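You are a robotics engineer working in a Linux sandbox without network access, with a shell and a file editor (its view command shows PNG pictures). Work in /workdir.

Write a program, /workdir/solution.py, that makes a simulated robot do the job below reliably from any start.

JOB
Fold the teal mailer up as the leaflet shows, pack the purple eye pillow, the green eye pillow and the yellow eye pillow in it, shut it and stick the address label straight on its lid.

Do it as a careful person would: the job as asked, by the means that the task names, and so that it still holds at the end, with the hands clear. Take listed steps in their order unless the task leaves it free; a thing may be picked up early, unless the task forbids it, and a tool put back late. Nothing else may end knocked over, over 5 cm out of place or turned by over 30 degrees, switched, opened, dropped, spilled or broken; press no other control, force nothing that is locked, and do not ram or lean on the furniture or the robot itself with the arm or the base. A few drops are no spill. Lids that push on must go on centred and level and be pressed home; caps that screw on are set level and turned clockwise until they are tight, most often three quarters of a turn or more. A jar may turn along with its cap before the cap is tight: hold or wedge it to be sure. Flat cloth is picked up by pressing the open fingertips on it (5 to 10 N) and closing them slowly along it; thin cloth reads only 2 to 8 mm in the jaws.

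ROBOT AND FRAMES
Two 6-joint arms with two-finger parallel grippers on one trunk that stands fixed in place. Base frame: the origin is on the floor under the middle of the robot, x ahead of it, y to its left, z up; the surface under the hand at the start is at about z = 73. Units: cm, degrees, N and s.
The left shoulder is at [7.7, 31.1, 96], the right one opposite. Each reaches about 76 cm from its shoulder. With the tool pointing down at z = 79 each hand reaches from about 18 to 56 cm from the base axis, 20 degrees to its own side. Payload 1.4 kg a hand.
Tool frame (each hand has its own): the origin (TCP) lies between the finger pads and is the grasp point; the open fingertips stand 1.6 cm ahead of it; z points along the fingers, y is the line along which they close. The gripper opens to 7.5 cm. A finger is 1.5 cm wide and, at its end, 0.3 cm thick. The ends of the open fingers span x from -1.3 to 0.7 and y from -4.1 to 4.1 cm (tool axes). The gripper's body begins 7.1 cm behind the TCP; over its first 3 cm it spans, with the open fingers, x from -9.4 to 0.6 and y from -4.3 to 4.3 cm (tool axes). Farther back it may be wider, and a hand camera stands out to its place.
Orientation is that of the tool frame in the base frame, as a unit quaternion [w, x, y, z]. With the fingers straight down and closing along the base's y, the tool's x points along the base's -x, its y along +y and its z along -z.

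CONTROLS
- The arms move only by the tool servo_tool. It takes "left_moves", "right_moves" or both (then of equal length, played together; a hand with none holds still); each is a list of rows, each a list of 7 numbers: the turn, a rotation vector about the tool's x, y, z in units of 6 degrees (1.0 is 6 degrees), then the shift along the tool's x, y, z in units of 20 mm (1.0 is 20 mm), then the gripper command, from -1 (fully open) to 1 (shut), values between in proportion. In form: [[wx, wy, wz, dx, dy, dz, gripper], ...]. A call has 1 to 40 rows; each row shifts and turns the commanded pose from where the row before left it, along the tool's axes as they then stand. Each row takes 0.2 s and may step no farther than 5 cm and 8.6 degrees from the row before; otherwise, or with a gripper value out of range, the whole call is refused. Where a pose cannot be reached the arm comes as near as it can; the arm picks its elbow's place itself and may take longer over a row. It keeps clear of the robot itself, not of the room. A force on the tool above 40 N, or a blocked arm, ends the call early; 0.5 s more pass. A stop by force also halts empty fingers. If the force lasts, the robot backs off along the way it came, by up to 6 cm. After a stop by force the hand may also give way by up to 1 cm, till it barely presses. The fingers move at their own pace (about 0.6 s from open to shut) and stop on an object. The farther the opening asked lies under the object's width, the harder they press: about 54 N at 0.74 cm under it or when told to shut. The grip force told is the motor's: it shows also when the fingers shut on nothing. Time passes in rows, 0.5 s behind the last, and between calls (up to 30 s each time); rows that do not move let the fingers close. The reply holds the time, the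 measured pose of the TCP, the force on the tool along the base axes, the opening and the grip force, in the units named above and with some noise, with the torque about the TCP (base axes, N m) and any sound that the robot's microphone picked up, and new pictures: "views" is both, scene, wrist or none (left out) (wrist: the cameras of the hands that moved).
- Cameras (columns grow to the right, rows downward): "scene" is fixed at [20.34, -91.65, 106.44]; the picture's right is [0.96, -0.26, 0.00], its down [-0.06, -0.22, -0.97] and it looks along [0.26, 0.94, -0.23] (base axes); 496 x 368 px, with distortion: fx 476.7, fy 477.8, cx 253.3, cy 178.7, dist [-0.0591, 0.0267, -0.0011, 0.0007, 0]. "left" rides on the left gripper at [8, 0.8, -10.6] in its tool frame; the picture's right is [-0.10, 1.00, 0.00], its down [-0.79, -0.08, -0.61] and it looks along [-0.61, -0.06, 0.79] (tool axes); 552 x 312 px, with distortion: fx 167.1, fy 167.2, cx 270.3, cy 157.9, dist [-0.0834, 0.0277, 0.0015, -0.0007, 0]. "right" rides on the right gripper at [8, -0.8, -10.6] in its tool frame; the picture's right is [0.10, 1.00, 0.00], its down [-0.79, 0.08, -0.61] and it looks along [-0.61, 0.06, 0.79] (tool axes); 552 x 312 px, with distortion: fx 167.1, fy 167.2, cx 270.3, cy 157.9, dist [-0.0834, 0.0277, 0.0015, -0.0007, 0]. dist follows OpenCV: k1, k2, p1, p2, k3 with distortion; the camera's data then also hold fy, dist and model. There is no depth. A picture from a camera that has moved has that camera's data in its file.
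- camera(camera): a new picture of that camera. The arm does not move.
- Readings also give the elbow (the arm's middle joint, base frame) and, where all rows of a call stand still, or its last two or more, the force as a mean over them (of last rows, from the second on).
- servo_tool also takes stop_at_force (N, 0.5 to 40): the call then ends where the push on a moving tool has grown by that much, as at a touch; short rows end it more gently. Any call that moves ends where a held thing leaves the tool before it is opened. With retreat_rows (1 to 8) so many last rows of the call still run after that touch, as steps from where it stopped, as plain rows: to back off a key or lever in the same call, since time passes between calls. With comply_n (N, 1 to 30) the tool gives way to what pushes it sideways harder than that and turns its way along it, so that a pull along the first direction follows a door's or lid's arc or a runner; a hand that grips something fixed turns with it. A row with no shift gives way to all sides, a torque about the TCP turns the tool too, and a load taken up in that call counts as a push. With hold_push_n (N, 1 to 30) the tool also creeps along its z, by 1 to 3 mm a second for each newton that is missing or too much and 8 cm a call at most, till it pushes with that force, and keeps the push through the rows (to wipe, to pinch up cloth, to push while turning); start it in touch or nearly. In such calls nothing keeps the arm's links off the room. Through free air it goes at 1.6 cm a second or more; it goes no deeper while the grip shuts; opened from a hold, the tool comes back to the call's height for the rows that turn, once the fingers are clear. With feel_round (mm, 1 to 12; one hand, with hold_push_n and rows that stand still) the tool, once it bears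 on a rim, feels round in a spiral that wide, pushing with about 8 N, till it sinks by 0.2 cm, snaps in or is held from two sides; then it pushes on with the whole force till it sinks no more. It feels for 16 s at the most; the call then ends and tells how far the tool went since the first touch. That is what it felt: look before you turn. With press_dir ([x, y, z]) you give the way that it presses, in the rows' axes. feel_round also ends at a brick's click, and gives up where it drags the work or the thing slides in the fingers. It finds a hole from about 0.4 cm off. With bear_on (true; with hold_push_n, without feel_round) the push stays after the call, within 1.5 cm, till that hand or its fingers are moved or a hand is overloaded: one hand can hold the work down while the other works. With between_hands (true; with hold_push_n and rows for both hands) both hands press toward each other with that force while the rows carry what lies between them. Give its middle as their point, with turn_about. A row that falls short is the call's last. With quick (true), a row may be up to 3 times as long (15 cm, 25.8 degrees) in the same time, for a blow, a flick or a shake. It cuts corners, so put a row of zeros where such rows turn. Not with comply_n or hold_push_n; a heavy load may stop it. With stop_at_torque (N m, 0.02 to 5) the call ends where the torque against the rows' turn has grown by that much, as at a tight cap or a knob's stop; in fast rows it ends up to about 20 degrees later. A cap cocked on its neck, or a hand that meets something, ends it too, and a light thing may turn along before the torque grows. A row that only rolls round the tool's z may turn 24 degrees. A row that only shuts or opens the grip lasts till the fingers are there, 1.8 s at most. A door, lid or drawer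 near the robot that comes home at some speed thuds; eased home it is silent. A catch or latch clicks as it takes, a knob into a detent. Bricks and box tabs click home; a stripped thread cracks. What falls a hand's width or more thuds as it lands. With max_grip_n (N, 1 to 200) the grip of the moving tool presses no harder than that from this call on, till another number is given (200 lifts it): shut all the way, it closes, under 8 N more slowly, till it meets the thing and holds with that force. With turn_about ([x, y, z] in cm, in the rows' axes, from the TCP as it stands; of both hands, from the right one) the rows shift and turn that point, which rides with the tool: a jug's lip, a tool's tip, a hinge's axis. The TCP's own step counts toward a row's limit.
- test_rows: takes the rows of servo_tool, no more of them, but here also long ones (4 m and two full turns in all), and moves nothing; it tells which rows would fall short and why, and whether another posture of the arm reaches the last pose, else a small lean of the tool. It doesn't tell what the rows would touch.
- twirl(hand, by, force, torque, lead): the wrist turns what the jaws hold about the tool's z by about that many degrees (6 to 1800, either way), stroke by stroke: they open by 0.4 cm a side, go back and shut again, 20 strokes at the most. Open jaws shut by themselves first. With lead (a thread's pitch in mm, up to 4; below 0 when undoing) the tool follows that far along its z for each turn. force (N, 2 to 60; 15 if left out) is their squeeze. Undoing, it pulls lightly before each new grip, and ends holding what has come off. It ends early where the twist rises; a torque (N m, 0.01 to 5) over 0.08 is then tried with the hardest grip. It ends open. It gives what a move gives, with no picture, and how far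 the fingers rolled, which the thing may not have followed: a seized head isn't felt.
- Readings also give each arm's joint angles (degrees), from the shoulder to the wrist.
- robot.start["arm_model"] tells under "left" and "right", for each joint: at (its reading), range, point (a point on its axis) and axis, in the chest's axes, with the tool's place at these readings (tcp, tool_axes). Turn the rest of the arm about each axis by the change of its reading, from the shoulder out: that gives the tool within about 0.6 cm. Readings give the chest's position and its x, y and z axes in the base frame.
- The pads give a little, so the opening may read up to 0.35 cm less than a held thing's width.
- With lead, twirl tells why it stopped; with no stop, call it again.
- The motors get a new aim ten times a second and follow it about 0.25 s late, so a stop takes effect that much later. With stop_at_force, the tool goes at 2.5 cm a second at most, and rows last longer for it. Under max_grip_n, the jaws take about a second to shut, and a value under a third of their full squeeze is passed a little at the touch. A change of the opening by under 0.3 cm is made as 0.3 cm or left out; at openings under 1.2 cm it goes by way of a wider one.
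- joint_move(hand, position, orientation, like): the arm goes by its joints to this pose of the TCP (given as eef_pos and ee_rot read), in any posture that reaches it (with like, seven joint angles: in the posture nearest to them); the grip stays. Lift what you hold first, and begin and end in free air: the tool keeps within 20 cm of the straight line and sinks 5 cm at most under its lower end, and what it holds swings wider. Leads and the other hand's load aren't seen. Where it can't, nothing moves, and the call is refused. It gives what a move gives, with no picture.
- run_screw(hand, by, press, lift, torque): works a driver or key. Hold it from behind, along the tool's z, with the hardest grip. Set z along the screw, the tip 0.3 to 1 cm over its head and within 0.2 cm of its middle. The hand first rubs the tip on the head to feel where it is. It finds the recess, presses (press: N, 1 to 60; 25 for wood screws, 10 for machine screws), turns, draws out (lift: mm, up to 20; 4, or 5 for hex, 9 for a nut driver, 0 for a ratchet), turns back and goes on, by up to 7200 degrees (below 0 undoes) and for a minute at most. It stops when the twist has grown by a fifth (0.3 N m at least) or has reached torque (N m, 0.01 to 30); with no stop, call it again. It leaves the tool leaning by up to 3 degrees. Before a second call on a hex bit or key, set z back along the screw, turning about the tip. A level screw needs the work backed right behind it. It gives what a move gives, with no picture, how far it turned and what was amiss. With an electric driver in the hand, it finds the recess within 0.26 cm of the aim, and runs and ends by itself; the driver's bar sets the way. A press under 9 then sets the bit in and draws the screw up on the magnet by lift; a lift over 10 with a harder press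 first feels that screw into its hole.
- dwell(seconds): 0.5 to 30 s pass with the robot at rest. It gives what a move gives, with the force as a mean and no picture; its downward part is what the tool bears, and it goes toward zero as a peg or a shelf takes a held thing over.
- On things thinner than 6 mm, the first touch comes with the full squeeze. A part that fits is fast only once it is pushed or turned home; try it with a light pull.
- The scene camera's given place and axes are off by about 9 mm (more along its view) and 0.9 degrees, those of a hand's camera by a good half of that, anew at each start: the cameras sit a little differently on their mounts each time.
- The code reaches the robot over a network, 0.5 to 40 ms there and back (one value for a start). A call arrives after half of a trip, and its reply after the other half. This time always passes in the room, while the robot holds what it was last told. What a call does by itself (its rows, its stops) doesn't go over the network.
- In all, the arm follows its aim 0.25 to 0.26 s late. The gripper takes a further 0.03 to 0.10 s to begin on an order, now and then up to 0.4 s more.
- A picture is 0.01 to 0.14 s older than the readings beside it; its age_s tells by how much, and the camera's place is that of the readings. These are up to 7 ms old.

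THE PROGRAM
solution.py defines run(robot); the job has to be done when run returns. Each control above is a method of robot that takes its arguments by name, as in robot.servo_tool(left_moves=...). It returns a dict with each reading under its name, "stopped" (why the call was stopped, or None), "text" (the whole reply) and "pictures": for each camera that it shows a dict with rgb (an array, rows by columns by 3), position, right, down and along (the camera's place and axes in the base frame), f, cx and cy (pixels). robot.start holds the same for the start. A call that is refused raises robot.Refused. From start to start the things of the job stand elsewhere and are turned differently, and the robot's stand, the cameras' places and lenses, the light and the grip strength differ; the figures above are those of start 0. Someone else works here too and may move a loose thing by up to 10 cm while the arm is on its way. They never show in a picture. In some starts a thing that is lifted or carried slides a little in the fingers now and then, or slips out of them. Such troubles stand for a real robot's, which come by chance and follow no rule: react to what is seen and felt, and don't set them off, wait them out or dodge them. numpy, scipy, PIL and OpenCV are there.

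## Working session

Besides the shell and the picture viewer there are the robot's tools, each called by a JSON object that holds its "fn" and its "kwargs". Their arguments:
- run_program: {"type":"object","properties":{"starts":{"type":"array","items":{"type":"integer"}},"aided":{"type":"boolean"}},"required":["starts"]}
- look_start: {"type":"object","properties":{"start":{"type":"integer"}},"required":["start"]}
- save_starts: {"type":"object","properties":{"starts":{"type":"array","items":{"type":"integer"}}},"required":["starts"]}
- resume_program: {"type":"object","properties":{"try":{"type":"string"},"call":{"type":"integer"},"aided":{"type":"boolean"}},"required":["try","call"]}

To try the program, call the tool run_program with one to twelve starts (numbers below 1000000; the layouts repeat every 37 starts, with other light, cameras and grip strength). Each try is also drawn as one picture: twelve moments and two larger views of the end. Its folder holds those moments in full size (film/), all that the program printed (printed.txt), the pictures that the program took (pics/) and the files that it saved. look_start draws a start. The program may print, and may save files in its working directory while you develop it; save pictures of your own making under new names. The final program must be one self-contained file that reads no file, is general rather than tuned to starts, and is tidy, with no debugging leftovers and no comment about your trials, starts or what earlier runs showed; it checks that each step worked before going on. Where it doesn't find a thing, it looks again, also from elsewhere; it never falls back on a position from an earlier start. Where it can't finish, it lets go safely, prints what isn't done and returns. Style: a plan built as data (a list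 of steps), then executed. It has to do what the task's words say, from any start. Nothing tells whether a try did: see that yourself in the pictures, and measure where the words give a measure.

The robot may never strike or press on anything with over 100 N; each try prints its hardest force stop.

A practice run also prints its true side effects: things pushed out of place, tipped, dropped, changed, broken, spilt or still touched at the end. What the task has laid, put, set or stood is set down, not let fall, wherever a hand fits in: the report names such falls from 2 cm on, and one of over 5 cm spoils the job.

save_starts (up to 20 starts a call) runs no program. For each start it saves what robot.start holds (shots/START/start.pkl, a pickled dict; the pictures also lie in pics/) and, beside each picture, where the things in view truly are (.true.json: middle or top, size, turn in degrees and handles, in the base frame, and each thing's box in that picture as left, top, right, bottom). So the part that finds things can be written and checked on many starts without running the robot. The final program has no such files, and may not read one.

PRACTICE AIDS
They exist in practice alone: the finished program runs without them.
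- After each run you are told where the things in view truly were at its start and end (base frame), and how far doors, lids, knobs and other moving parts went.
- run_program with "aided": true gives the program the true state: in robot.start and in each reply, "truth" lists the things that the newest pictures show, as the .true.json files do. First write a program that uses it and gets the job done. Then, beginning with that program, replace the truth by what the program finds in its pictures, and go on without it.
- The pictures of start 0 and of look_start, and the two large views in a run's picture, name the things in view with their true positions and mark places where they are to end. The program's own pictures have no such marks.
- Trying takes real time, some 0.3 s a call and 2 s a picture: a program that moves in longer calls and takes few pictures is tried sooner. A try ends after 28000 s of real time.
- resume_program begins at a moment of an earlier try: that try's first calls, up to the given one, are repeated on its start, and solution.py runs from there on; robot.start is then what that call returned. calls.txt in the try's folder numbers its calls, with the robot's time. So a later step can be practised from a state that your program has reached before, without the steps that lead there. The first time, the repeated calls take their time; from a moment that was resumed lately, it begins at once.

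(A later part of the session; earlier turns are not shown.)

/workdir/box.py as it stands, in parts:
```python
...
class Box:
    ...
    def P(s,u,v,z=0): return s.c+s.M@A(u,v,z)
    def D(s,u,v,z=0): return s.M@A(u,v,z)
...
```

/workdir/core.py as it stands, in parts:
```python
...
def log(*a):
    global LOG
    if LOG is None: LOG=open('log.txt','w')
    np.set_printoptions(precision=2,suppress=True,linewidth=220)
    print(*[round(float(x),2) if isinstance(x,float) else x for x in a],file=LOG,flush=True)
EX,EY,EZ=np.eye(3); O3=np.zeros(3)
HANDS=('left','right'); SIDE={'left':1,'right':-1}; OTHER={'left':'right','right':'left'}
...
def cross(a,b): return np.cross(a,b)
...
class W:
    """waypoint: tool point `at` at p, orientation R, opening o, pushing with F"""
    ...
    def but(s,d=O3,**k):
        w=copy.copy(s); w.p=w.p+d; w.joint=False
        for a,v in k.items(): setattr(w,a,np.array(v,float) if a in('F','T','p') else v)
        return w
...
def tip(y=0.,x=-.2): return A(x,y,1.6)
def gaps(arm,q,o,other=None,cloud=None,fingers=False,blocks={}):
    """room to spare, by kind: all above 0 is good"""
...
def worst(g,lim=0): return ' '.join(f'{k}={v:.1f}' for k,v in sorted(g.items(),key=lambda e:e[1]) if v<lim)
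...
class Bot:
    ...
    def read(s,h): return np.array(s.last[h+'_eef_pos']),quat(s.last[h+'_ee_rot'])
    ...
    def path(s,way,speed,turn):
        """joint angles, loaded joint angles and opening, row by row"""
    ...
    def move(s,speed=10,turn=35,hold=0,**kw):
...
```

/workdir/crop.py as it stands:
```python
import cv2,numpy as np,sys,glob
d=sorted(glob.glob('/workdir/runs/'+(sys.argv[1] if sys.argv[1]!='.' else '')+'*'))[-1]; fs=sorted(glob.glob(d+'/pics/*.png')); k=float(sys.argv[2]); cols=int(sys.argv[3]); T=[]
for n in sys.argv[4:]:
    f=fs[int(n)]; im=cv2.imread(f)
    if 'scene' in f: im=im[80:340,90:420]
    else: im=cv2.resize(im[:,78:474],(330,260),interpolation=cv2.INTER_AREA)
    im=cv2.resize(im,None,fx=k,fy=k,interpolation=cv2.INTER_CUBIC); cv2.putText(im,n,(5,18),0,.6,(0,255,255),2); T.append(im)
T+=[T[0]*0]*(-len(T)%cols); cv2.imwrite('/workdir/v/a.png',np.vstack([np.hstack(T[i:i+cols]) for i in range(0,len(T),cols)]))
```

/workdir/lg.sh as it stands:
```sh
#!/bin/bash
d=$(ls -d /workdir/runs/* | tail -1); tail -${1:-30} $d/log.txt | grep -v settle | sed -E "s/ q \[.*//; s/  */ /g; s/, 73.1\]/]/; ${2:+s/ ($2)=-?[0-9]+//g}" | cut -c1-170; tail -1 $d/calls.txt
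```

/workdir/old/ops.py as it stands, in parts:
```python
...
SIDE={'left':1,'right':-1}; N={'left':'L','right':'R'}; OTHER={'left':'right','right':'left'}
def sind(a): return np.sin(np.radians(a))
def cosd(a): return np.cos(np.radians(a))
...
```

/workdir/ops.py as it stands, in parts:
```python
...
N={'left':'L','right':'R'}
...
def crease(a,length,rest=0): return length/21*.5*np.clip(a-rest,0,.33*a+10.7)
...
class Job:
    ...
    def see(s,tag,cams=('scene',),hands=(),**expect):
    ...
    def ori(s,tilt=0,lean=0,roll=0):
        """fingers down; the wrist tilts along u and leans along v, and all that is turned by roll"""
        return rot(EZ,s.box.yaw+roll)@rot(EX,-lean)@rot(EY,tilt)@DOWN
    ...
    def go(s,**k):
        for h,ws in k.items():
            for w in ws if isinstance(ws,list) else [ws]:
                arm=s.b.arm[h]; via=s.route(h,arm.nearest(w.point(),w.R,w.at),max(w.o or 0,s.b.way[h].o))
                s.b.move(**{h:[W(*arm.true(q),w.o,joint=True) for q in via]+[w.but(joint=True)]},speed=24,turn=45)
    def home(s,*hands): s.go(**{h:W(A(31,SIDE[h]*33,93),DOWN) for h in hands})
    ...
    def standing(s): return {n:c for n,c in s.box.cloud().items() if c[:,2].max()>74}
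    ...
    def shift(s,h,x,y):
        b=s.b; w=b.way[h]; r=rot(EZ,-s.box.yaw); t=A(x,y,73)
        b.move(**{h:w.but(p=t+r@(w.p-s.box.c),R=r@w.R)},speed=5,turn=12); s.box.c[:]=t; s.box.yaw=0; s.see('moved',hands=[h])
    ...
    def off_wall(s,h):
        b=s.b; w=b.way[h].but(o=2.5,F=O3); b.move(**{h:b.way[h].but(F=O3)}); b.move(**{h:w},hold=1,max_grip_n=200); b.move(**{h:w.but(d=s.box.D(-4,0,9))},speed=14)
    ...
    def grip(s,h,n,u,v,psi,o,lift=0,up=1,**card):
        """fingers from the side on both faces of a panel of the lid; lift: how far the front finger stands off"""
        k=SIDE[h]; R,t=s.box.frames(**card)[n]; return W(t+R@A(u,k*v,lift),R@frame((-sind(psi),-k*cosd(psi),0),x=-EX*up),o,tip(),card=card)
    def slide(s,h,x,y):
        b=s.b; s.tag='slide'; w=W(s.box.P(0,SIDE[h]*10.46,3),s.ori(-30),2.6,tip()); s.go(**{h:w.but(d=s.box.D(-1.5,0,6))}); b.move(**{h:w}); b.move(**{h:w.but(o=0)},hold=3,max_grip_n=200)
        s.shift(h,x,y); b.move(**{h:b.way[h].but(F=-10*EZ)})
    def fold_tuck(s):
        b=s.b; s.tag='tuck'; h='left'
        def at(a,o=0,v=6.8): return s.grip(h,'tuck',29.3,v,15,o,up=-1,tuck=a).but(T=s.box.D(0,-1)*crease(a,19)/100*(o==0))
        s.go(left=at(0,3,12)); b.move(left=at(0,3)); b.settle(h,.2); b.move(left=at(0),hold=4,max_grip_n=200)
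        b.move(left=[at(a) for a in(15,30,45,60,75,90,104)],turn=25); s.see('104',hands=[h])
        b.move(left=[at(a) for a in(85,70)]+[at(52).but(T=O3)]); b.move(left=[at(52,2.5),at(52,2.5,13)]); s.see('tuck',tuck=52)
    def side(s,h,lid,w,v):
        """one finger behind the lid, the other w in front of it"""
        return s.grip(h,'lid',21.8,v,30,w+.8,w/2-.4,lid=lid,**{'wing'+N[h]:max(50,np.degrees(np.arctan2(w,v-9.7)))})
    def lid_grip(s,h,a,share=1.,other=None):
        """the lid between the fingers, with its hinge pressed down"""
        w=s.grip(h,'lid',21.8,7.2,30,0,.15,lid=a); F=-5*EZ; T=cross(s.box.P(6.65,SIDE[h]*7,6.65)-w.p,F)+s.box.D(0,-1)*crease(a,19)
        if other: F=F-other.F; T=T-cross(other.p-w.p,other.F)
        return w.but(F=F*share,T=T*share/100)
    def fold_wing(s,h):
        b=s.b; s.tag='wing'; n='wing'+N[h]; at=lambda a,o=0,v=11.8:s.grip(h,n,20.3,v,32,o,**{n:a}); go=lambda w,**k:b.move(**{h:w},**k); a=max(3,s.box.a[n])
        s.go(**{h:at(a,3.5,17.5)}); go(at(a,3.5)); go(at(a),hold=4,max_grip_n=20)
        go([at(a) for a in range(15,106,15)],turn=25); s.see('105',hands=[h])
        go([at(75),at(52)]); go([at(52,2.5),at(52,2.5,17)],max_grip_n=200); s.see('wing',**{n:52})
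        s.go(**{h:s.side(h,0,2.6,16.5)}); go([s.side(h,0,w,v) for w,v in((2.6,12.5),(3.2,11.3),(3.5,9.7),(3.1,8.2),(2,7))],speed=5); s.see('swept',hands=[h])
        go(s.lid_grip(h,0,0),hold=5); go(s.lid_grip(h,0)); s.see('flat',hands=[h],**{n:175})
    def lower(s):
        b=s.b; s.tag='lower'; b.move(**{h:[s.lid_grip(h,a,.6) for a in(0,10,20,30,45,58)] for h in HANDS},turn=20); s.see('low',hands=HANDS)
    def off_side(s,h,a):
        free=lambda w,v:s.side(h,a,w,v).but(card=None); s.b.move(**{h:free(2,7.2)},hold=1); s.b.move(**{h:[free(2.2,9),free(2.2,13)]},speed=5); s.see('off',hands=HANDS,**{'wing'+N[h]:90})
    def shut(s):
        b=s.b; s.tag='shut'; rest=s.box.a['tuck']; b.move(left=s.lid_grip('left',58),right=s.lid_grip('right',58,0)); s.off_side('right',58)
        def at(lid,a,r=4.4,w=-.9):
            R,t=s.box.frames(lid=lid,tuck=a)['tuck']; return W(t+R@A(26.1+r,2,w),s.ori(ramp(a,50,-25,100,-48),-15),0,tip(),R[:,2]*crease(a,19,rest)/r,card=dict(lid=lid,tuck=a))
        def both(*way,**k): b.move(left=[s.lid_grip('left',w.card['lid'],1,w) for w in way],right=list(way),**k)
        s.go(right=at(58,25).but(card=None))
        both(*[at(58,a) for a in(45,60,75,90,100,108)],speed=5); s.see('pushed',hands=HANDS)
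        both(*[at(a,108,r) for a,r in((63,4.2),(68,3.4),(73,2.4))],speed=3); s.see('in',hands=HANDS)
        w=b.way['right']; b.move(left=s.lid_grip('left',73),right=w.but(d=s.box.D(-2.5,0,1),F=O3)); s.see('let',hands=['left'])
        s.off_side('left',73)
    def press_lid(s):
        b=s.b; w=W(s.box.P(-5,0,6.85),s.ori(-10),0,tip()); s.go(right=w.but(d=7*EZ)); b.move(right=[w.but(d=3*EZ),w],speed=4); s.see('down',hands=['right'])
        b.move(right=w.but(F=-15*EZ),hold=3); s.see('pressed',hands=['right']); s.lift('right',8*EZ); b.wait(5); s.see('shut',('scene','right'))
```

View /workdir/v/a.png

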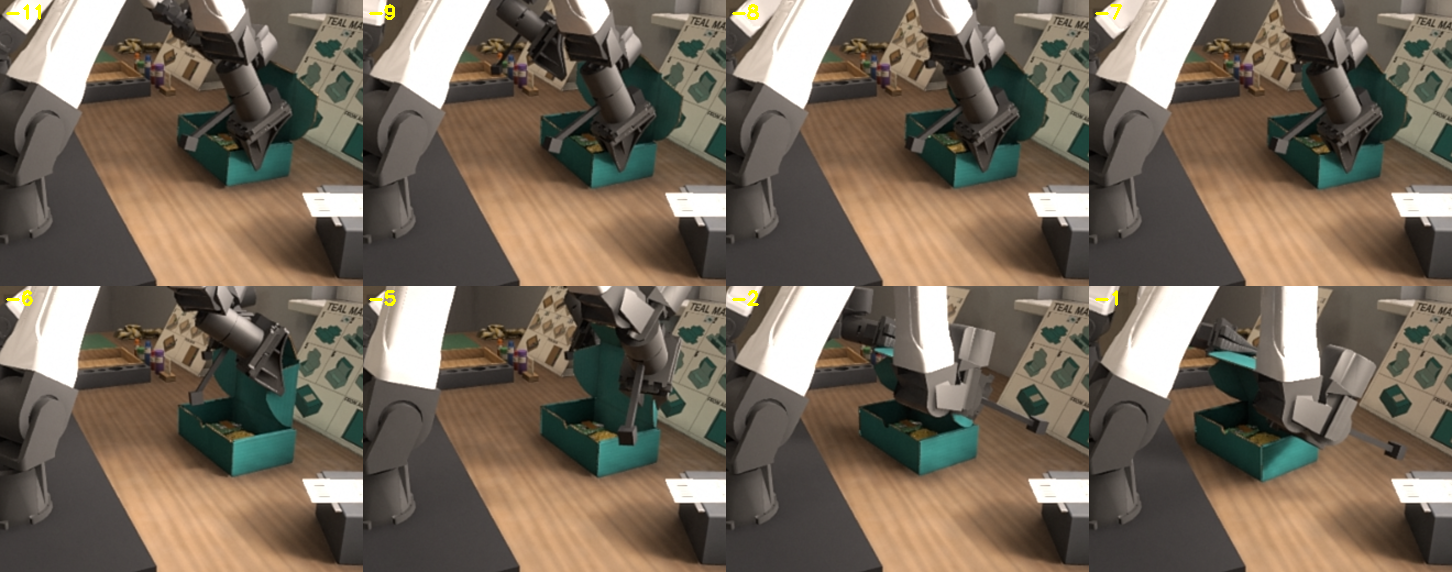

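```bash
cd /workdir; python3 - <<'E'
s=open('ops.py').read()
i=s.index('    def fold_wing('); j=s.index('    def lower(')
s=s[:i]+'''    def both(s,f,**k): s.b.move(**{h:f(h) for h in HANDS},**k)
    def fold_wings(s,top=96):
        b=s.b; s.tag='wings'; at=lambda h,a,o=0,v=11.8:s.grip(h,'wing'+N[h],20.3,v,32,o,**{'wing'+N[h]:a}).but(T=SIDE[h]*EZ*-crease(a,12)/100*(o==0)); a0={h:max(3,s.box.a['wing'+N[h]]) for h in HANDS}; rest=top/2
        for h in HANDS: s.go(**{h:at(h,a0[h],3.5,17.5)})
        s.both(lambda h:at(h,a0[h],3.5)); s.both(lambda h:at(h,a0[h]),hold=4,max_grip_n=20)
        s.both(lambda h:[at(h,a) for a in np.linspace(15,top,6)],turn=25); s.see('over',hands=HANDS)
        s.both(lambda h:[at(h,70),at(h,rest).but(T=O3)]); s.both(lambda h:[at(h,rest,2.5),at(h,rest,2.5,17)],max_grip_n=200); s.see('wings',wingL=rest,wingR=rest)
    def flatten(s,r=4.1):
        b=s.b; s.tag='flatten'; rest={h:s.box.a['wing'+N[h]] for h in HANDS}
        def at(h,a): return s.side(h,0,r*sind(a)+.15,9.7+r*cosd(a)+.15*sind(a)).but(F=s.box.D(0,-SIDE[h])*crease(a,12,rest[h])/r*(sind(a)+.3*(a>100)))
        for h in HANDS: s.go(**{h:s.side(h,0,r*sind(rest[h])-.2,16.5)})
        for way in((48,60,75,90),(105,120,135),(150,160)): s.both(lambda h:[at(h,a) for a in way],speed=5); s.see(str(way[-1]),hands=HANDS)
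        s.both(lambda h:s.lid_grip(h,0,0),hold=4); s.see('flat',hands=HANDS,wingL=175,wingR=175)
        if not s.mock and min(b.last[h+'_opening'] for h in HANDS)<.3: raise RuntimeError('missed')
'''+s[j:]
s=s.replace("s.grip(h,'lid',21.8,7.2,30,0,.15,lid=a)","s.grip(h,'lid',21.8,6.3,30,0,.15,lid=a)").replace("free(2,7.2)},hold=1)","free(2,6.5)},hold=1)")
s=s.replace("        s.shift(h,x,y); b.move(**{h:b.way[h].but(F=-10*EZ)})\n","        s.shift(h,x,y)\n")
open('ops.py','w').write(s)
E
cat > solution.py <<'E'
import sys; sys.path.insert(0,'/workdir')
from ops import *
def run(robot):
    s=Job(robot); b=s.b; s.see('start'); s.off_wall('right'); s.home('right')
    try: s.fold_tuck(); s.fold_wings(); s.flatten(); s.lower(); s.shut(); s.press_lid()
    except RuntimeError as e: log(e)
E
python3 mock.py 30 068 386
```

```text
   near limit left [46.  6. 82.] [0.  4.2] [ 19.  44. 146. -86.  49. -82.]
   near limit left [46.  6. 82.] [0.  4.2] [ 19.  44. 146. -86.  49. -82.]
   near limit left [46.  7. 82.] [0.  4.7] [ 19.  44. 146. -86.  49. -83.]
   near limit left [46.  9. 82.] [0.  4.6] [ 14.  44. 148. -86.  44. -85.]
   near limit left [46. 13. 82.] [0.  3.5] [  6.  45. 149. -86.  36. -88.]
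dry run: 38 calls 90 s
```

{"fn": "resume_program", "kwargs": {"try": "068_start30", "call": 386, "aided": true}}

```text
start 30: the program ran to its end; ended at 519 s after 12 calls; force stops 0; side effects: order box flap is still touched; order box left dust is still touched; eye pillow does not stay where it was left; eye pillow does not stay where it was left; order box does not stay where it was left; eye pillow does not stay where it was left; picture: runs/071_start30/film.png
truly, at the start (base frame, cm): teal mailer middle [36.7, -0.6, 73.1], turned -88.0 degrees; eye pillow middle [27.8, 32.5, 73.9], turned 168.0 degrees; teal mailer inside top [37.1, -0.6, 73.3], turned -88.0 degrees; eye pillow middle [40.8, 34.3, 73.9], turned -74.0 degrees; eye pillow middle [60.6, 27.5, 73.9], turned 162.0 degrees; address label middle [46.6, -32.0, 80.5], turned -115.0 degrees; foam insert middle [36.7, 53.5, 75.3], turned -89.0 degrees; teal mailer front wall middle [26.8, -1.0, 73.1], turned to 0.0 degrees (shut 90.0, open 0.0); teal mailer right front ear middle [27.5, -14.5, 73.1], turned to -0.0 degrees (shut 90.0, open 0.0); gift tray middle [36.7, 72.0, 75.1], turned -90.0 degrees; teal mailer right outer wall middle [37.3, -14.7, 73.1], turned to 0.0 degrees (shut 90.0, open 0.0); teal mailer left front ear middle [26.3, 12.4, 73.1], turned to -0.0 degrees (shut 90.0, open 0.0); teal mailer right wall top middle [37.4, -18.3, 73.1], turned to 0.0 degrees (shut 90.0, open 0.0); teal mailer left outer wall middle [36.1, 13.5, 73.1], turned to 0.0 degrees (shut 90.0, open 0.0); teal mailer back wall middle [46.6, -0.2, 73.1], turned to -0.0 degrees (shut 90.0, open 0.0); teal mailer right inner wall middle [37.6, -21.8, 73.1], turned to 0.0 degrees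 (shut 90.0, open 0.0)
truly, at the end (base frame, cm): teal mailer middle [72.2, 0.1, 82.8], turned -90.0 degrees; eye pillow middle [71.0, -6.4, 82.5], turned 90.0 degrees; teal mailer inside top [72.1, 0.1, 83.2], turned -90.0 degrees; eye pillow middle [71.0, 6.9, 82.5], turned -90.0 degrees; eye pillow middle [71.1, 0.2, 82.7], turned 93.0 degrees; address label middle [46.6, -32.0, 80.5], turned -115.0 degrees; teal mailer tuck flap middle [51.8, 0.1, 91.9], turned to 17.8 degrees (shut 90.0, open 0.0); teal mailer left lid wing middle [60.9, 12.2, 91.2], turned to 8.1 degrees (shut 90.0, open 0.0); teal mailer lid middle [61.1, 0.1, 91.6], turned to 7.1 degrees (shut 90.0, open 0.0); teal mailer left wall top middle [65.9, 10.6, 84.4], turned to 90.6 degrees (shut 90.0, open 0.0); teal mailer left inner wall middle [69.0, 10.2, 83.6], turned to 88.8 degrees (shut 90.0, open 0.0); teal mailer left outer wall middle [69.0, 11.0, 83.6], turned to 89.6 degrees (shut 90.0, open 0.0); teal mailer back wall middle [70.7, 0.1, 90.0], turned to 90.4 degrees (shut 90.0, open 0.0); teal mailer right lid wing middle [61.0, -12.0, 91.9], turned to -5.1 degrees (shut 90.0, open 0.0); teal mailer front wall middle [67.4, 0.1, 77.1], turned to 89.3 degrees (shut 90.0, open 0.0); teal mailer right wall top middle [65.9, -10.4, 84.5], turned to 85.4 degrees (shut 90.0, open 0.0)
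truly, parts that move: teal mailer front wall turns from 90 (shut) to 0 (open) degrees: 0 at the start, 0 to 89.3 on the way, 89.3 at the end; teal mailer right front ear turns from 90 (shut) to 0 (open) degrees: -0 at the start, -0 to 89.6 on the way, 89.6 at the end; teal mailer right outer wall turns from 90 (shut) to 0 (open) degrees: 0 at the start, 0 to 90 on the way, 89.6 at the end; teal mailer left front ear turns from 90 (shut) to 0 (open) degrees: -0 at the start, -0 to -0 on the way, -0 at the end; teal mailer right wall top turns from 90 (shut) to 0 (open) degrees: 0 at the start, 0 to 86.8 on the way, 85.4 at the end; teal mailer left outer wall turns from 90 (shut) to 0 (open) degrees: 0 at the start, 0 to 89.6 on the way, 89.6 at the end; teal mailer back wall turns from 90 (shut) to 0 (open) degrees: -0 at the start, -0 to 90.4 on the way, 90.4 at the end; teal mailer right inner wall turns from 90 (shut) to 0 (open) degrees: 0 at the start, 0 to 93.9 on the way, 93.9 at the end
```

```bash
cd /workdir; ./lg.sh 60 'bw|[lr](fe|be|iw|ow|wt)'; python3 crop.py . 1.1 4 -11 -9 -8 -7 -6 -5 -2 -1
```

```text
resumed True
[start] t=498.9 n=1 [47.9, 0.2, 73.2] -90.0 0 fw=89 rlwg=-5
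[104] t=518.9 n=2 [72.2, 0.1, 82.8] -90.0 75 fw=89 llwg=8 l=7 rlwg=-5 tf=18
 left err [-0.32 -0.16 -0.45] [-0.1 2.2 -0.4] push [-0.4 -0. 3.1] o 0.23 56.1
 near limit left [74. 7. 92.] [ 0.1 17.1] [ 5. 88. 24. -25. 38. 89.]
unreachable
398 518.9 s cameraTraceback (most recent call last):
  File "/workdir/crop.py", line 4, in <module>
    f=fs[int(n)]; im=cv2.imread(f)
      ~~^^^^^^^^
IndexError: list index out of range
```

View /workdir/v/a.png

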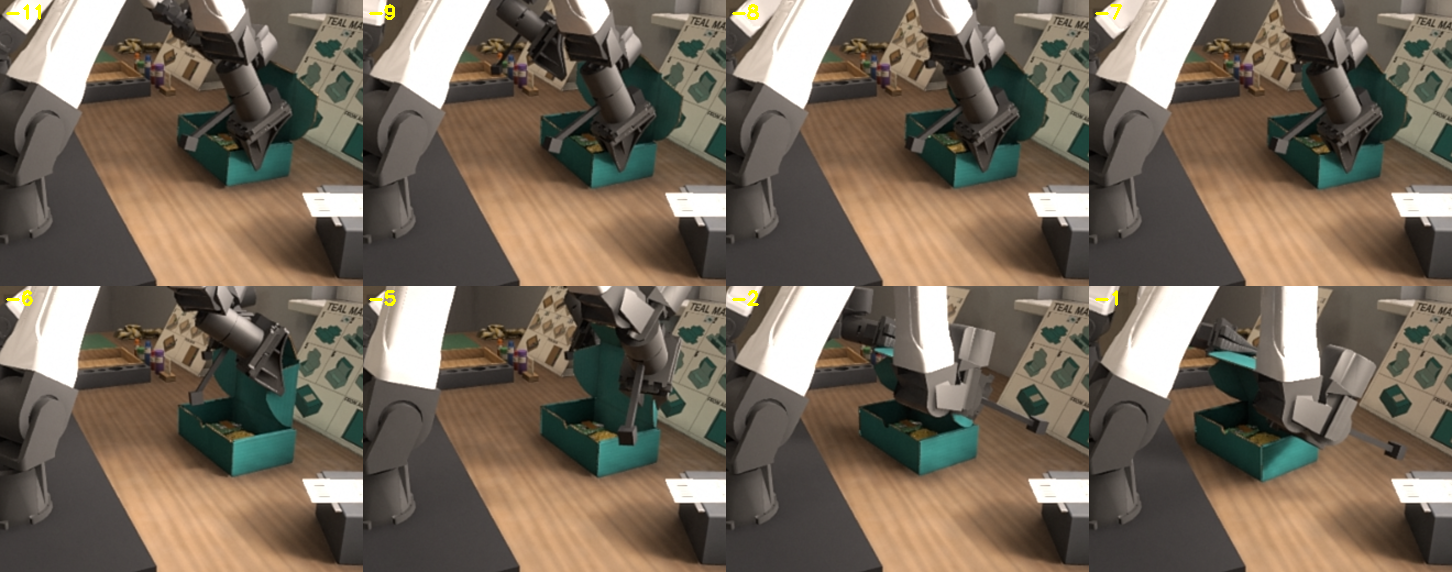

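```bash
cd /workdir; python3 - <<'E'
s=open('ops.py').read()
s=s.replace("w=W(s.box.P(0,SIDE[h]*10.46,3),s.ori(-30),2.6,tip())","w=W(s.box.P(-1,SIDE[h]*10.46,3),s.ori(-42),2.6,tip())").replace("        s.shift(h,x,y)\n    def fold_tuck","        s.shift(h,x,y); b.move(**{h:b.way[h].but(F=-10*EZ)})\n    def fold_tuck")
s=s.replace("s.see('104',hands=[h])","s.see('104',hands=[h]); s.check_room('right')")
s+='''    def check_room(s,h):
        if s.mock: print(s.tag,'holder',worst(gaps(s.b.arm[h],s.b.qw[h],0,None,s.standing()),1.5))
'''
open('ops.py','w').write(s)
E
cat > solution.py <<'E'
import sys; sys.path.insert(0,'/workdir')
from ops import *
def run(robot):
    s=Job(robot); b=s.b; s.see('start'); s.off_wall('right'); s.slide('right',48,0)
    try: s.fold_tuck(); s.off_wall('right'); s.fold_wings(); s.flatten(); s.lower(); s.shut(); s.press_lid()
    except RuntimeError as e: log(e)
E
python3 mock.py 30 068 386 | grep -v near
```

```text
104 holder 
dry run: 45 calls 96 s
```

{"fn": "resume_program", "kwargs": {"try": "068_start30", "call": 386, "aided": true}}

```text
start 30: the program ran to its end; ended at 567 s after 41 calls; force stops 0; side effects: order box lid is still touched; picture: runs/072_start30/film.png
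truly, at the start (base frame, cm): teal mailer middle [36.7, -0.6, 73.1], turned -88.0 degrees; eye pillow middle [27.8, 32.5, 73.9], turned 168.0 degrees; teal mailer inside top [37.1, -0.6, 73.3], turned -88.0 degrees; eye pillow middle [40.8, 34.3, 73.9], turned -74.0 degrees; eye pillow middle [60.6, 27.5, 73.9], turned 162.0 degrees; address label middle [46.6, -32.0, 80.5], turned -115.0 degrees; foam insert middle [36.7, 53.5, 75.3], turned -89.0 degrees; teal mailer front wall middle [26.8, -1.0, 73.1], turned to 0.0 degrees (shut 90.0, open 0.0); teal mailer right front ear middle [27.5, -14.5, 73.1], turned to -0.0 degrees (shut 90.0, open 0.0); gift tray middle [36.7, 72.0, 75.1], turned -90.0 degrees; teal mailer right outer wall middle [37.3, -14.7, 73.1], turned to 0.0 degrees (shut 90.0, open 0.0); teal mailer left front ear middle [26.3, 12.4, 73.1], turned to -0.0 degrees (shut 90.0, open 0.0); teal mailer right wall top middle [37.4, -18.3, 73.1], turned to 0.0 degrees (shut 90.0, open 0.0); teal mailer left outer wall middle [36.1, 13.5, 73.1], turned to 0.0 degrees (shut 90.0, open 0.0); teal mailer back wall middle [46.6, -0.2, 73.1], turned to -0.0 degrees (shut 90.0, open 0.0); teal mailer right inner wall middle [37.6, -21.8, 73.1], turned to 0.0 degrees (shut 90.0, open 0.0)
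truly, at the end (base frame, cm): teal mailer middle [36.9, 1.9, 73.2], turned -88.0 degrees; eye pillow middle [37.6, -4.5, 74.2], turned 94.0 degrees; teal mailer inside top [37.3, 1.9, 73.3], turned -88.0 degrees; eye pillow middle [37.1, 8.6, 74.2], turned -90.0 degrees; eye pillow middle [36.6, 2.1, 74.2], turned 103.0 degrees; address label middle [46.6, -32.0, 80.5], turned -115.0 degrees; teal mailer right lid wing middle [41.5, -9.3, 86.1], turned to 45.3 degrees (shut 90.0, open 0.0); teal mailer left lid wing middle [40.5, 13.4, 86.1], turned to 47.1 degrees (shut 90.0, open 0.0); teal mailer lid middle [42.8, 2.2, 86.1], turned to 4.4 degrees (shut 90.0, open 0.0); teal mailer tuck flap middle [40.0, 2.0, 94.6], turned to 40.0 degrees (shut 90.0, open 0.0); teal mailer right wall top middle [37.3, -8.6, 79.7], turned to 83.7 degrees (shut 90.0, open 0.0); teal mailer left wall top middle [36.5, 12.4, 79.7], turned to 90.4 degrees (shut 90.0, open 0.0); teal mailer right inner wall middle [37.3, -8.2, 76.5], turned to 95.6 degrees (shut 90.0, open 0.0); teal mailer right outer wall middle [37.3, -8.9, 76.4], turned to 89.6 degrees (shut 90.0, open 0.0); teal mailer left inner wall middle [36.5, 12.1, 76.4], turned to 89.0 degrees (shut 90.0, open 0.0); teal mailer left outer wall middle [36.5, 12.8, 76.4], turned to 89.6 degrees (shut 90.0, open 0.0)
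truly, parts that move: teal mailer front wall turns from 90 (shut) to 0 (open) degrees: 0 at the start, 0 to 89.3 on the way, 89.3 at the end; teal mailer right front ear turns from 90 (shut) to 0 (open) degrees: -0 at the start, -0 to 89.6 on the way, 89.6 at the end; teal mailer right outer wall turns from 90 (shut) to 0 (open) degrees: 0 at the start, 0 to 90 on the way, 89.6 at the end; teal mailer left front ear turns from 90 (shut) to 0 (open) degrees: -0 at the start, -0 to -0 on the way, -0 at the end; teal mailer right wall top turns from 90 (shut) to 0 (open) degrees: 0 at the start, 0 to 86.8 on the way, 83.7 at the end; teal mailer left outer wall turns from 90 (shut) to 0 (open) degrees: 0 at the start, 0 to 89.6 on the way, 89.6 at the end; teal mailer back wall turns from 90 (shut) to 0 (open) degrees: -0 at the start, -0 to 91.2 on the way, 91.2 at the end; teal mailer right inner wall turns from 90 (shut) to 0 (open) degrees: 0 at the start, 0 to 95.6 on the way, 95.6 at the end
```

```bash
cd /workdir; ./lg.sh 60 'bw|[lr](fe|be|iw|ow|wt)'; rm v/a.png; python3 crop.py . 1.1 4 -11 -9 -8 -7 -6 -5 -2 -1
```

```text
resumed True
[start] t=498.9 n=1 [47.9, 0.2, 73.2] -90.0 0 fw=89 rlwg=-5
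[moved] t=506.8 n=2 [48.0, 0.3] -90.0 0 fw=89 rlwg=-5
 right err [-0.17 0.16 -0.45] [0.2 1.1 0.4] push [-0.3 -0.5 1.3] o 0.85 55.5
[104] t=522.2 n=3 [48.1, 0.3] -90.0 0 fw=89 llwg=-2 l=2 rlwg=-5 tf=102
 left err [-0.09 0.04 -0.28] [-0.3 0.7 0.2] push [-0.1 -0.6 1.9] o 0.23 55.9
[tuck] t=526.3 n=4 [48.1, 0.3] -90.0 0 fw=89 llwg=3 rlwg=-5 tf=49
[over] t=548.7 n=5 [48.3, 1.0] -91.0 0 llwg=96 rlwg=93 tf=40
 left err [ 0.03 0.13 -0.1 ] [ 0.4 0. -0.5] push [-0.3 -0.7 -0.1] o 0.25 23.5
 right err [-0.15 0.55 -0.3 ] [0.7 0.7 1.7] push [-0.5 -0.5 0.5] o 0.25 17.3
[wings] t=552.6 n=6 [48.4, 1.0] -91.0 0 llwg=47 rlwg=46
[90] t=560.9 n=7 [44.9, 1.1] -90.0 0 llwg=48 l=4 rlwg=46 tf=40
 left err [-0.08 -0.55 -0.09] [-0.8 -0.3 -0.5] push [-0.6 -1.3 0.9] o 4.95 0.1
 right err [ 0. 0.44 -0.29] [1. 0.1 1. ] push [-0.6 1.3 1.3] o 4.95 0.1
[135] t=563.0 n=8 [40.5, 1.6] -88.0 0 llwg=47 l=2 rlwg=45 tf=40
 left err [-0.27 -1.32 0.42] [-1.7 -0.9 -1.8] push [-0. -0.8 0.1] o 3.84 0.0
 right err [-0.18 1.19 0.4 ] [ 1.8 -0.6 2. ] push [-0. 1.3 0. ] o 3.84 0.0
[160] t=565.3 n=9 [37.7, 1.9] -89.0 0 llwg=47 l=3 rlwg=45 tf=40
 left err [-0.01 -0.93 0.54] [-1.9 -1. -1.8] push [ 0.2 -0.9 -0.5] o 2.35 0.0
 right err [-0.22 1.02 0.32] [ 1.8 -0.2 1.8] push [0.1 0.5 0.1] o 2.35 0.0
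[flat] t=567.1 n=10 [36.9, 1.9, 73.2] -88.0 0 llwg=47 l=4 rlwg=45 tf=40
 left err [-0.05 -0.19 0.04] [-0.5 -0.1 -0.4] push [-0.3 1.1 0.9] o 0.0 38.1
 right err [ 0. -0.03 -0.42] [0. 0.7 0.1] push [-0.5 -0.7 1.4] o 0.0 38.7
missed
427 567.1 s camera
```

```bash
cd /workdir; python3 - <<'E'
s=open('ops.py').read()
i=s.index('    def both('); j=s.index('    def lower(')
s=s[:i]+'''    def fold_wing(s,h,top=78,r=4.2):
        b=s.b; s.tag='wing'; n='wing'+N[h]; g=OTHER[h]; held=b.way[g]; go=lambda w,**k:b.move(**{h:w},**k); a=max(3,s.box.a[n]); rest=.48*top
        at=lambda a,o=0,v=11.8:s.grip(h,n,20.3,v,32,o,**{n:a}).but(T=SIDE[h]*EZ*-crease(a,12)/100*(o==0))
        s.go(**{h:at(a,3.5,17.5)}); go(at(a,3.5)); go(at(a),hold=4,max_grip_n=20); go([at(a) for a in np.linspace(15,top,5)],turn=25)
        go(at(rest).but(T=O3)); go([at(rest,2.5),at(rest,2.5,17)],max_grip_n=200); s.see('wing',**{n:rest})
        def at(a): return s.side(h,0,r*sind(a)+.15,9.7+r*cosd(a)+.15*sind(a)).but(F=s.box.D(0,-SIDE[h])*crease(a+4,12,rest)/r*(sind(a)+.3*(a>100)))
        s.go(**{h:s.side(h,0,r*sind(rest)-.4,16.5)})
        for way in((rest,48,60,75,90),(105,120,135),(150,160)):
            ws=[at(a) for a in way]; b.move(**{h:ws,g:[held.but(F=held.F-w.F,T=held.T-cross(w.p-held.p,w.F)/100) for w in ws]},speed=5); s.see(str(way[-1]),hands=HANDS)
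        b.move(**{h:s.lid_grip(h,0,0),g:held},hold=4); go(s.lid_grip(h,0,1.6)); s.see('flat',hands=HANDS,**{n:175})
        if not s.mock and b.last[h+'_opening']<.3: raise RuntimeError('missed')
'''+s[j:]
open('ops.py','w').write(s)
E
cat > solution.py <<'E'
import sys; sys.path.insert(0,'/workdir')
from ops import *
def run(robot):
    s=Job(robot); b=s.b; s.see('start')
    try: s.fold_wing('left'); s.off_wall('right'); s.fold_wing('right'); s.lower(); s.shut(); s.press_lid()
    except RuntimeError as e: log(e)
E
grep " 526.3" runs/072*/calls.txt; C=$(grep " 526.3" runs/072*/calls.txt | tail -1 | cut -d' ' -f1); python3 mock.py 30 072 $C | grep -v near
```

```text
404 526.3 s servo_tool
405 526.3 s camera
dry run: 41 calls 88 s
```

{"fn": "resume_program", "kwargs": {"try": "072_start30", "call": 405, "aided": true}}

```text
start 30: the program ran to its end; ended at 611 s after 54 calls; force stops 0; side effects: order box lid is still touched; order box left dust is still touched; picture: runs/073_start30/film.png
truly, at the start (base frame, cm): teal mailer middle [36.7, -0.6, 73.1], turned -88.0 degrees; eye pillow middle [27.8, 32.5, 73.9], turned 168.0 degrees; teal mailer inside top [37.1, -0.6, 73.3], turned -88.0 degrees; eye pillow middle [40.8, 34.3, 73.9], turned -74.0 degrees; eye pillow middle [60.6, 27.5, 73.9], turned 162.0 degrees; address label middle [46.6, -32.0, 80.5], turned -115.0 degrees; foam insert middle [36.7, 53.5, 75.3], turned -89.0 degrees; teal mailer front wall middle [26.8, -1.0, 73.1], turned to 0.0 degrees (shut 90.0, open 0.0); teal mailer right front ear middle [27.5, -14.5, 73.1], turned to -0.0 degrees (shut 90.0, open 0.0); gift tray middle [36.7, 72.0, 75.1], turned -90.0 degrees; teal mailer right outer wall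 middle [37.3, -14.7, 73.1], turned to 0.0 degrees (shut 90.0, open 0.0); teal mailer left front ear middle [26.3, 12.4, 73.1], turned to -0.0 degrees (shut 90.0, open 0.0); teal mailer right wall top middle [37.4, -18.3, 73.1], turned to 0.0 degrees (shut 90.0, open 0.0); teal mailer left outer wall middle [36.1, 13.5, 73.1], turned to 0.0 degrees (shut 90.0, open 0.0); teal mailer back wall middle [46.6, -0.2, 73.1], turned to -0.0 degrees (shut 90.0, open 0.0); teal mailer right inner wall middle [37.6, -21.8, 73.1], turned to 0.0 degrees (shut 90.0, open 0.0)
truly, at the end (base frame, cm): teal mailer middle [54.3, 14.3, 73.1], turned -64.0 degrees; eye pillow middle [57.2, 8.5, 74.2], turned 117.0 degrees; eye pillow middle [51.4, 20.4, 74.2], turned -66.0 degrees; eye pillow middle [53.9, 14.2, 74.2], turned 126.0 degrees; address label middle [46.6, -32.0, 80.5], turned -115.0 degrees; teal mailer left lid wing middle [50.6, 21.2, 80.5], turned to 139.1 degrees (shut 90.0, open 0.0); teal mailer left wall top middle [49.6, 23.7, 79.7], turned to 90.3 degrees (shut 90.0, open 0.0); teal mailer left inner wall middle [49.8, 23.4, 76.4], turned to 89.1 degrees (shut 90.0, open 0.0); teal mailer left outer wall middle [49.5, 24.0, 76.4], turned to 89.6 degrees (shut 90.0, open 0.0); teal mailer tuck flap middle [46.6, 10.5, 84.4], turned to 17.8 degrees (shut 90.0, open 0.0); teal mailer lid middle [54.7, 14.5, 82.0], turned to 68.1 degrees (shut 90.0, open 0.0); teal mailer front wall middle [48.3, 11.3, 76.4], turned to 89.5 degrees (shut 90.0, open 0.0); teal mailer back wall middle [60.2, 17.2, 76.4], turned to 91.2 degrees (shut 90.0, open 0.0); teal mailer right lid wing middle [57.8, 5.8, 79.8], turned to 101.6 degrees (shut 90.0, open 0.0); teal mailer right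 wall top middle [58.9, 4.8, 79.7], turned to 83.7 degrees (shut 90.0, open 0.0); teal mailer right inner wall middle [58.7, 5.2, 76.5], turned to 95.6 degrees (shut 90.0, open 0.0)
truly, parts that move: teal mailer front wall turns from 90 (shut) to 0 (open) degrees: 0 at the start, 0 to 89.5 on the way, 89.5 at the end; teal mailer right front ear turns from 90 (shut) to 0 (open) degrees: -0 at the start, -0 to 89.9 on the way, 89.6 at the end; teal mailer right outer wall turns from 90 (shut) to 0 (open) degrees: 0 at the start, 0 to 90.3 on the way, 89.6 at the end; teal mailer left front ear turns from 90 (shut) to 0 (open) degrees: -0 at the start, -0 to -0 on the way, -0 at the end; teal mailer right wall top turns from 90 (shut) to 0 (open) degrees: 0 at the start, 0 to 86.8 on the way, 83.7 at the end; teal mailer left outer wall turns from 90 (shut) to 0 (open) degrees: 0 at the start, 0 to 89.6 on the way, 89.6 at the end; teal mailer back wall turns from 90 (shut) to 0 (open) degrees: -0 at the start, -0 to 91.2 on the way, 91.2 at the end; teal mailer right inner wall turns from 90 (shut) to 0 (open) degrees: 0 at the start, 0 to 95.6 on the way, 95.6 at the end
```

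```bash
cd /workdir; ./lg.sh 70 'bw|[lr](fe|be|iw|ow|wt)'; python3 crop.py . 1.1 4 -11 -9 -8 -7 -6 -5 -2 -1
```

```text
resumed True
[start] t=526.3 n=1 [48.1, 0.3] -90.0 0 fw=89 llwg=3 rlwg=-5 tf=49
[wing] t=543.9 n=2 [48.1, 0.3] -90.0 0 fw=89 llwg=36 rlwg=-5
[90] t=549.7 n=3 [48.0, 0.3, 73.2] -89.0 0 fw=89 llwg=84 l=3 rlwg=-5 tf=49
 left err [ 0.16 -0.18 -0.12] [-0.1 -0.4 -0.4] push [-0.6 -2.2 0.7] o 5.04 0.1
 right err [-0.48 0.5 -0.65] [0.4 1.6 2. ] push [-1. 0.9 -7.9] o 0.85 56.2
[135] t=551.2 n=4 [47.9, 0.3, 73.2] -89.0 0 fw=89 llwg=133 l=-2 rlwg=-5 tf=49
 left err [-0.53 -1.03 0.26] [-1.3 0.2 -1.3] push [ 0.8 -2.2 -0.3] o 3.96 0.4
 right err [-0.47 0.54 -0.63] [0.3 1.4 2.2] push [-1.3 1.6 -7.8] o 0.85 56.0
[160] t=552.7 n=5 [47.9, 0.3, 73.3] -89.0 1 fw=89 llwg=151 l=-4 rlwg=-5 tf=34
 left err [-0.09 -0.34 0.54] [-1.3 -0.2 -1. ] push [ 0.8 -3.3 -1.5] o 2.39 0.9
 right err [-0.46 0.48 -0.65] [0.4 1.5 2. ] push [-1.1 1. -7.9] o 0.85 55.8
[flat] t=555.1 n=6 [47.9, 0.3] -89.0 0 fw=89 llwg=172 rlwg=-5 tf=10
 left err [ 0.04 -0.14 -0.01] [-0.3 -0.2 -0.6] push [-0.1 0.7 -7.8] o 0.69 23.0
 right err [-0.43 0.24 -0.67] [0.5 1.5 1.6] push [-0.3 -0.8 -8.3] o 0.85 55.4
[wing] t=574.9 n=7 [48.2, 0.2] -88.0 0 llwg=172 rlwg=38 tf=8
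[90] t=580.2 n=8 [48.1, 0.2] -88.0 0 llwg=172 rlwg=92 tf=8
 left err [-0.07 -0.37 0.07] [-0.6 -0.3 -0.9] push [-0. -1.6 -7.8] o 0.67 21.8
 right err [-0.19 0.38 -0.61] [0.6 0.7 0.7] push [-0.5 1.4 1.7] o 5.04 0.1
[135] t=581.8 n=9 [48.1, 0.2, 73.2] -88.0 0 llwg=172 rlwg=138 tf=8
 left err [-0.11 -0.42 0.08] [-0.8 -0.2 -0.9] push [ 0.1 -2.5 -7.7] o 0.67 22.0
 right err [-0.76 1.08 -0.14] [1.1 1. 1.7] push [0.8 1.9 0.4] o 3.96 0.7
[160] t=583.3 n=10 [48.0, 0.3, 73.2] -88.0 0 llwg=172 rlwg=158 tf=8
 left err [-0.16 -0.36 0.05] [-0.8 -0. -1. ] push [ 0.1 -1.7 -7.8] o 0.67 21.8
 right err [-0.84 0.85 -0.25] [1. 1.8 1.2] push [0.9 1.4 0.3] o 2.37 0.4
[flat] t=585.8 n=11 [47.9, 0.3, 73.2] -89.0 0 llwg=172 rlwg=172 tf=8
 left err [-0.11 -0.11 -0.02] [-0.6 0.1 -0.8] push [ 0.1 0.5 -7.9] o 0.67 22.1
 right err [-0.41 0.73 -0.54] [0.3 0.9 1. ] push [-0.3 -3. -5.8] o 0.78 56.1
[low] t=590.2 n=12 [47.7, -0.3] -89.0 0 llwg=172 l=58 rlwg=172
 left err [-0.65 -0.55 -0.39] [ 0.1 0.7 -2. ] push [-0.5 1.9 -2.8] o 0.67 21.9
 right err [-0.58 0.49 -0.73] [-0.8 0.9 1.6] push [-2. -3.1 -1.6] o 0.78 56.3
[off] t=593.8 n=13 [47.5, -0.8, 73.2] -89.0 0 llwg=172 l=58 rlwg=102
 left err [-0.73 -0.51 -0.54] [-0.1 1.1 -1.9] push [-0.6 1.9 -5.1] o 0.67 21.8
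 right err [-0.32 -0.14 -0.47] [0.3 1.1 0.1] push [-0.5 -0.5 1. ] o 3.1 0.0
[pushed] t=603.1 n=14 [52.6, 4.0, 73.2] -77.0 0 fw=90 llwg=172 l=66 rlwg=102
 left err [ 2.29 3.41 -1.65] [ 5.1 -2.1 7.6] push [-13.3 -4.3 -0.7] o 0.81 29.3
 right err [1.28 1.09 4.71] [ 3.2 -5.9 -0.6] push [ 18.9 8.5 -17.8] o 0.0 42.9
 near limit left [50. 10. 83.] [0. 2.8] [ 18. 42. 145. -86. 61. -75.]
 near limit left [49. 10. 82.] [0. 6.5] [ 19. 44. 145. -86. 62. -80.]
 !! stopped in row 14 (left hand): the arm was blocked; the commanded pose is now the measured one
[in] t=607.0 n=15 [58.1, 11.2, 73.6] -61.0 4 fw=90 llwg=172 l=69 rlwg=102 tf=8
 left err [0. 0. 0.] [0. 0. 0.] push [0. 0. 0.] o 0.67 22.0
 right err [0. 0. 0.] [0. 0. 0.] push [0. 0. 0.] o 0.0 43.2
 near limit left [53. 16. 82.] [0. 6.7] [ 15. 45. 143. -86. 75. -76.]
[let] t=608.0 n=16 [57.7, 10.3] -61.0 0 fw=90 llwg=172 l=70 rlwg=102 tf=4
 left err [-0.8 -1.4 -0.36] [ 2.5 7.3 -4.1] push [ 4.6 1.2 -7. ] o 0.67 22.4
 near limit left [53. 15. 81.] [0. 7.4] [ 17. 45. 143. -86. 76. -76.]
 near limit left [52. 17. 81.] [0. 8.9] [ 13. 43. 147. -86. 72. -77.]
 near limit left [50. 21. 81.] [ 0. 10.6] [ 6. 40. 153. -86. 65. -81.]
[off] t=611.2 n=17 [54.3, 14.3] -64.0 0 fw=90 llwg=139 l=68 rlwg=102 tf=18
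 left err [-0.43 -1.63 -0.11] [ 3.4 10.2 -7. ] push [-4.1 4.9 2.3] o 2.83 1.2
 right err [ 0.48 -0.06 0.11] [ 0.3 -1.3 -0.7] push [-3.6 -1.7 2.5] o 0.0 42.8
 near limit right [50. 12. 87.] [ 0.1 21. ] [45. 67. 24. 57. 95. 14.]
unreachable
459 611.2 s camera
```

```bash
cd /workdir; python3 - <<'E'
s=open('ops.py').read()
s=s.replace("s.grip(h,'lid',21.8,v,30,w+.8","s.grip(h,'lid',20.6,v,15,w+.8").replace("s.grip(h,'lid',21.8,6.3,30,0,.15,lid=a)","s.grip(h,'lid',20.6,6.6,15,0,.15,lid=a)")
s=s.replace("b.move(**{h:[s.lid_grip(h,a,.6) for a in(0,10,20,30,45,58)] for h in HANDS},turn=20); s.see('low',hands=HANDS)","b.move(left=[s.lid_grip('left',a) for a in(0,10,20,30,45,58)],turn=20); s.see('low',hands=['left'])")
s=s.replace(" b.move(left=s.lid_grip('left',58),right=s.lid_grip('right',58,0)); s.off_side('right',58)\n","\n").replace("rest=s.box.a['tuck'];\n","rest=49\n")
s=s.replace("go(s.lid_grip(h,0,1.6)); s.see('flat'","go(s.lid_grip(h,0,1.6*(h=='left')),max_grip_n=200); s.see('flat'")
s=s.replace("((63,4.2),(68,3.4),(73,2.4))","((63,4.2),(67,3.5),(71,2.7))").replace("s.lid_grip('left',73)","s.lid_grip('left',71)").replace("s.off_side('left',73)","s.off_side('left',71)")
s=s.replace("for way in((rest,48,60,75,90),(105,120,135),(150,160)):","for way in((rest,48,60,75,90,105,120,135,150,160),):")
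open('ops.py','w').write(s)
E
sed -i "s/s.fold_wing('right'); s.lower()/s.fold_wing('right'); s.off_side('right',0); s.lower()/" solution.py; python3 mock.py 30 072 405
```

```text
wing right [ 54. -16.  87.] {'lid': 0, 'wingR': 50} feeder:camera=-1.3
wing right [ 54. -13.  87.] {'lid': 0, 'wingR': 50} feeder:camera=-0.6
wing right [ 54. -12.  87.] {'lid': 0, 'wingR': 50} feeder:camera=-0.4
flat right [ 54. -13.  87.] {} feeder:camera=-0.5
   near limit left [48.  7. 82.] [0.  1.6] [ 11.  52. 135. -86.  27. -81.]
dry run: 36 calls 82 s
```

```bash
cd /workdir; sed -i "s/s.grip(h,'lid',20.6,v,15,w+.8/s.grip(h,'lid',20.6+(h=='right'),v,15+2*(h=='right'),w+.8/; s/s.grip(h,'lid',20.6,6.6,15,0/s.grip(h,'lid',20.6+(h=='right'),6.6,15+2*(h=='right'),0/" ops.py; python3 mock.py 30 072 405
```

```text
   near limit left [48.  7. 82.] [0.  1.6] [ 11.  52. 135. -86.  27. -81.]
dry run: 36 calls 82 s
```

{"fn": "resume_program", "kwargs": {"try": "072_start30", "call": 405, "aided": true}}

```text
start 30: the program ran to its end; ended at 623 s after 55 calls; force stops 0; side effects: none; picture: runs/074_start30/film.png
truly, at the start (base frame, cm): teal mailer middle [36.7, -0.6, 73.1], turned -88.0 degrees; eye pillow middle [27.8, 32.5, 73.9], turned 168.0 degrees; teal mailer inside top [37.1, -0.6, 73.3], turned -88.0 degrees; eye pillow middle [40.8, 34.3, 73.9], turned -74.0 degrees; eye pillow middle [60.6, 27.5, 73.9], turned 162.0 degrees; address label middle [46.6, -32.0, 80.5], turned -115.0 degrees; foam insert middle [36.7, 53.5, 75.3], turned -89.0 degrees; teal mailer front wall middle [26.8, -1.0, 73.1], turned to 0.0 degrees (shut 90.0, open 0.0); teal mailer right front ear middle [27.5, -14.5, 73.1], turned to -0.0 degrees (shut 90.0,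 open 0.0); gift tray middle [36.7, 72.0, 75.1], turned -90.0 degrees; teal mailer right outer wall middle [37.3, -14.7, 73.1], turned to 0.0 degrees (shut 90.0, open 0.0); teal mailer left front ear middle [26.3, 12.4, 73.1], turned to -0.0 degrees (shut 90.0, open 0.0); teal mailer right wall top middle [37.4, -18.3, 73.1], turned to 0.0 degrees (shut 90.0, open 0.0); teal mailer left outer wall middle [36.1, 13.5, 73.1], turned to 0.0 degrees (shut 90.0, open 0.0); teal mailer back wall middle [46.6, -0.2, 73.1], turned to -0.0 degrees (shut 90.0, open 0.0); teal mailer right inner wall middle [37.6, -21.8, 73.1], turned to 0.0 degrees (shut 90.0, open 0.0)
truly, at the end (base frame, cm): teal mailer middle [53.3, -4.8, 73.1], turned -30.0 degrees; eye pillow middle [59.8, -7.9, 74.2], turned 150.0 degrees; teal mailer inside top [53.5, -4.4, 73.3], turned -30.0 degrees; eye pillow middle [47.8, -2.2, 74.2], turned -27.0 degrees; eye pillow middle [54.3, -5.1, 74.2], turned 154.0 degrees; address label middle [46.6, -32.0, 80.5], turned -115.0 degrees; teal mailer left lid wing middle [43.0, 1.4, 81.6], turned to -20.2 degrees (shut 90.0, open 0.0); teal mailer left wall top middle [44.2, 0.5, 79.6], turned to 94.8 degrees (shut 90.0, open 0.0); teal mailer left outer wall middle [43.9, 0.7, 76.4], turned to 89.6 degrees (shut 90.0, open 0.0); teal mailer left inner wall middle [44.5, 0.3, 76.4], turned to 85.2 degrees (shut 90.0, open 0.0); teal mailer tuck flap middle [50.2, -10.2, 78.9], turned to 97.8 degrees (shut 90.0, open 0.0); teal mailer lid middle [53.4, -4.6, 80.7], turned to 79.6 degrees (shut 90.0, open 0.0); teal mailer front wall middle [50.0, -10.6, 76.4], turned to 89.0 degrees (shut 90.0, open 0.0); teal mailer right wall top middle [62.4, -10.1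, 79.7], turned to 83.5 degrees (shut 90.0, open 0.0); teal mailer right lid wing middle [61.3, -9.9, 78.4], turned to 94.8 degrees (shut 90.0, open 0.0); teal mailer back wall middle [56.6, 0.9, 76.4], turned to 90.8 degrees (shut 90.0, open 0.0)
truly, parts that move: teal mailer front wall turns from 90 (shut) to 0 (open) degrees: 0 at the start, 0 to 89.5 on the way, 89 at the end; teal mailer right front ear turns from 90 (shut) to 0 (open) degrees: -0 at the start, -0 to 89.9 on the way, 89.6 at the end; teal mailer right outer wall turns from 90 (shut) to 0 (open) degrees: 0 at the start, 0 to 90.3 on the way, 89.6 at the end; teal mailer left front ear turns from 90 (shut) to 0 (open) degrees: -0 at the start, -0 to -0 on the way, -0 at the end; teal mailer right wall top turns from 90 (shut) to 0 (open) degrees: 0 at the start, 0 to 85.3 on the way, 83.5 at the end; teal mailer left outer wall turns from 90 (shut) to 0 (open) degrees: 0 at the start, 0 to 89.6 on the way, 89.6 at the end; teal mailer back wall turns from 90 (shut) to 0 (open) degrees: -0 at the start, -0 to 91.2 on the way, 90.8 at the end; teal mailer right inner wall turns from 90 (shut) to 0 (open) degrees: 0 at the start, 0 to 95.6 on the way, 95.6 at the end
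```

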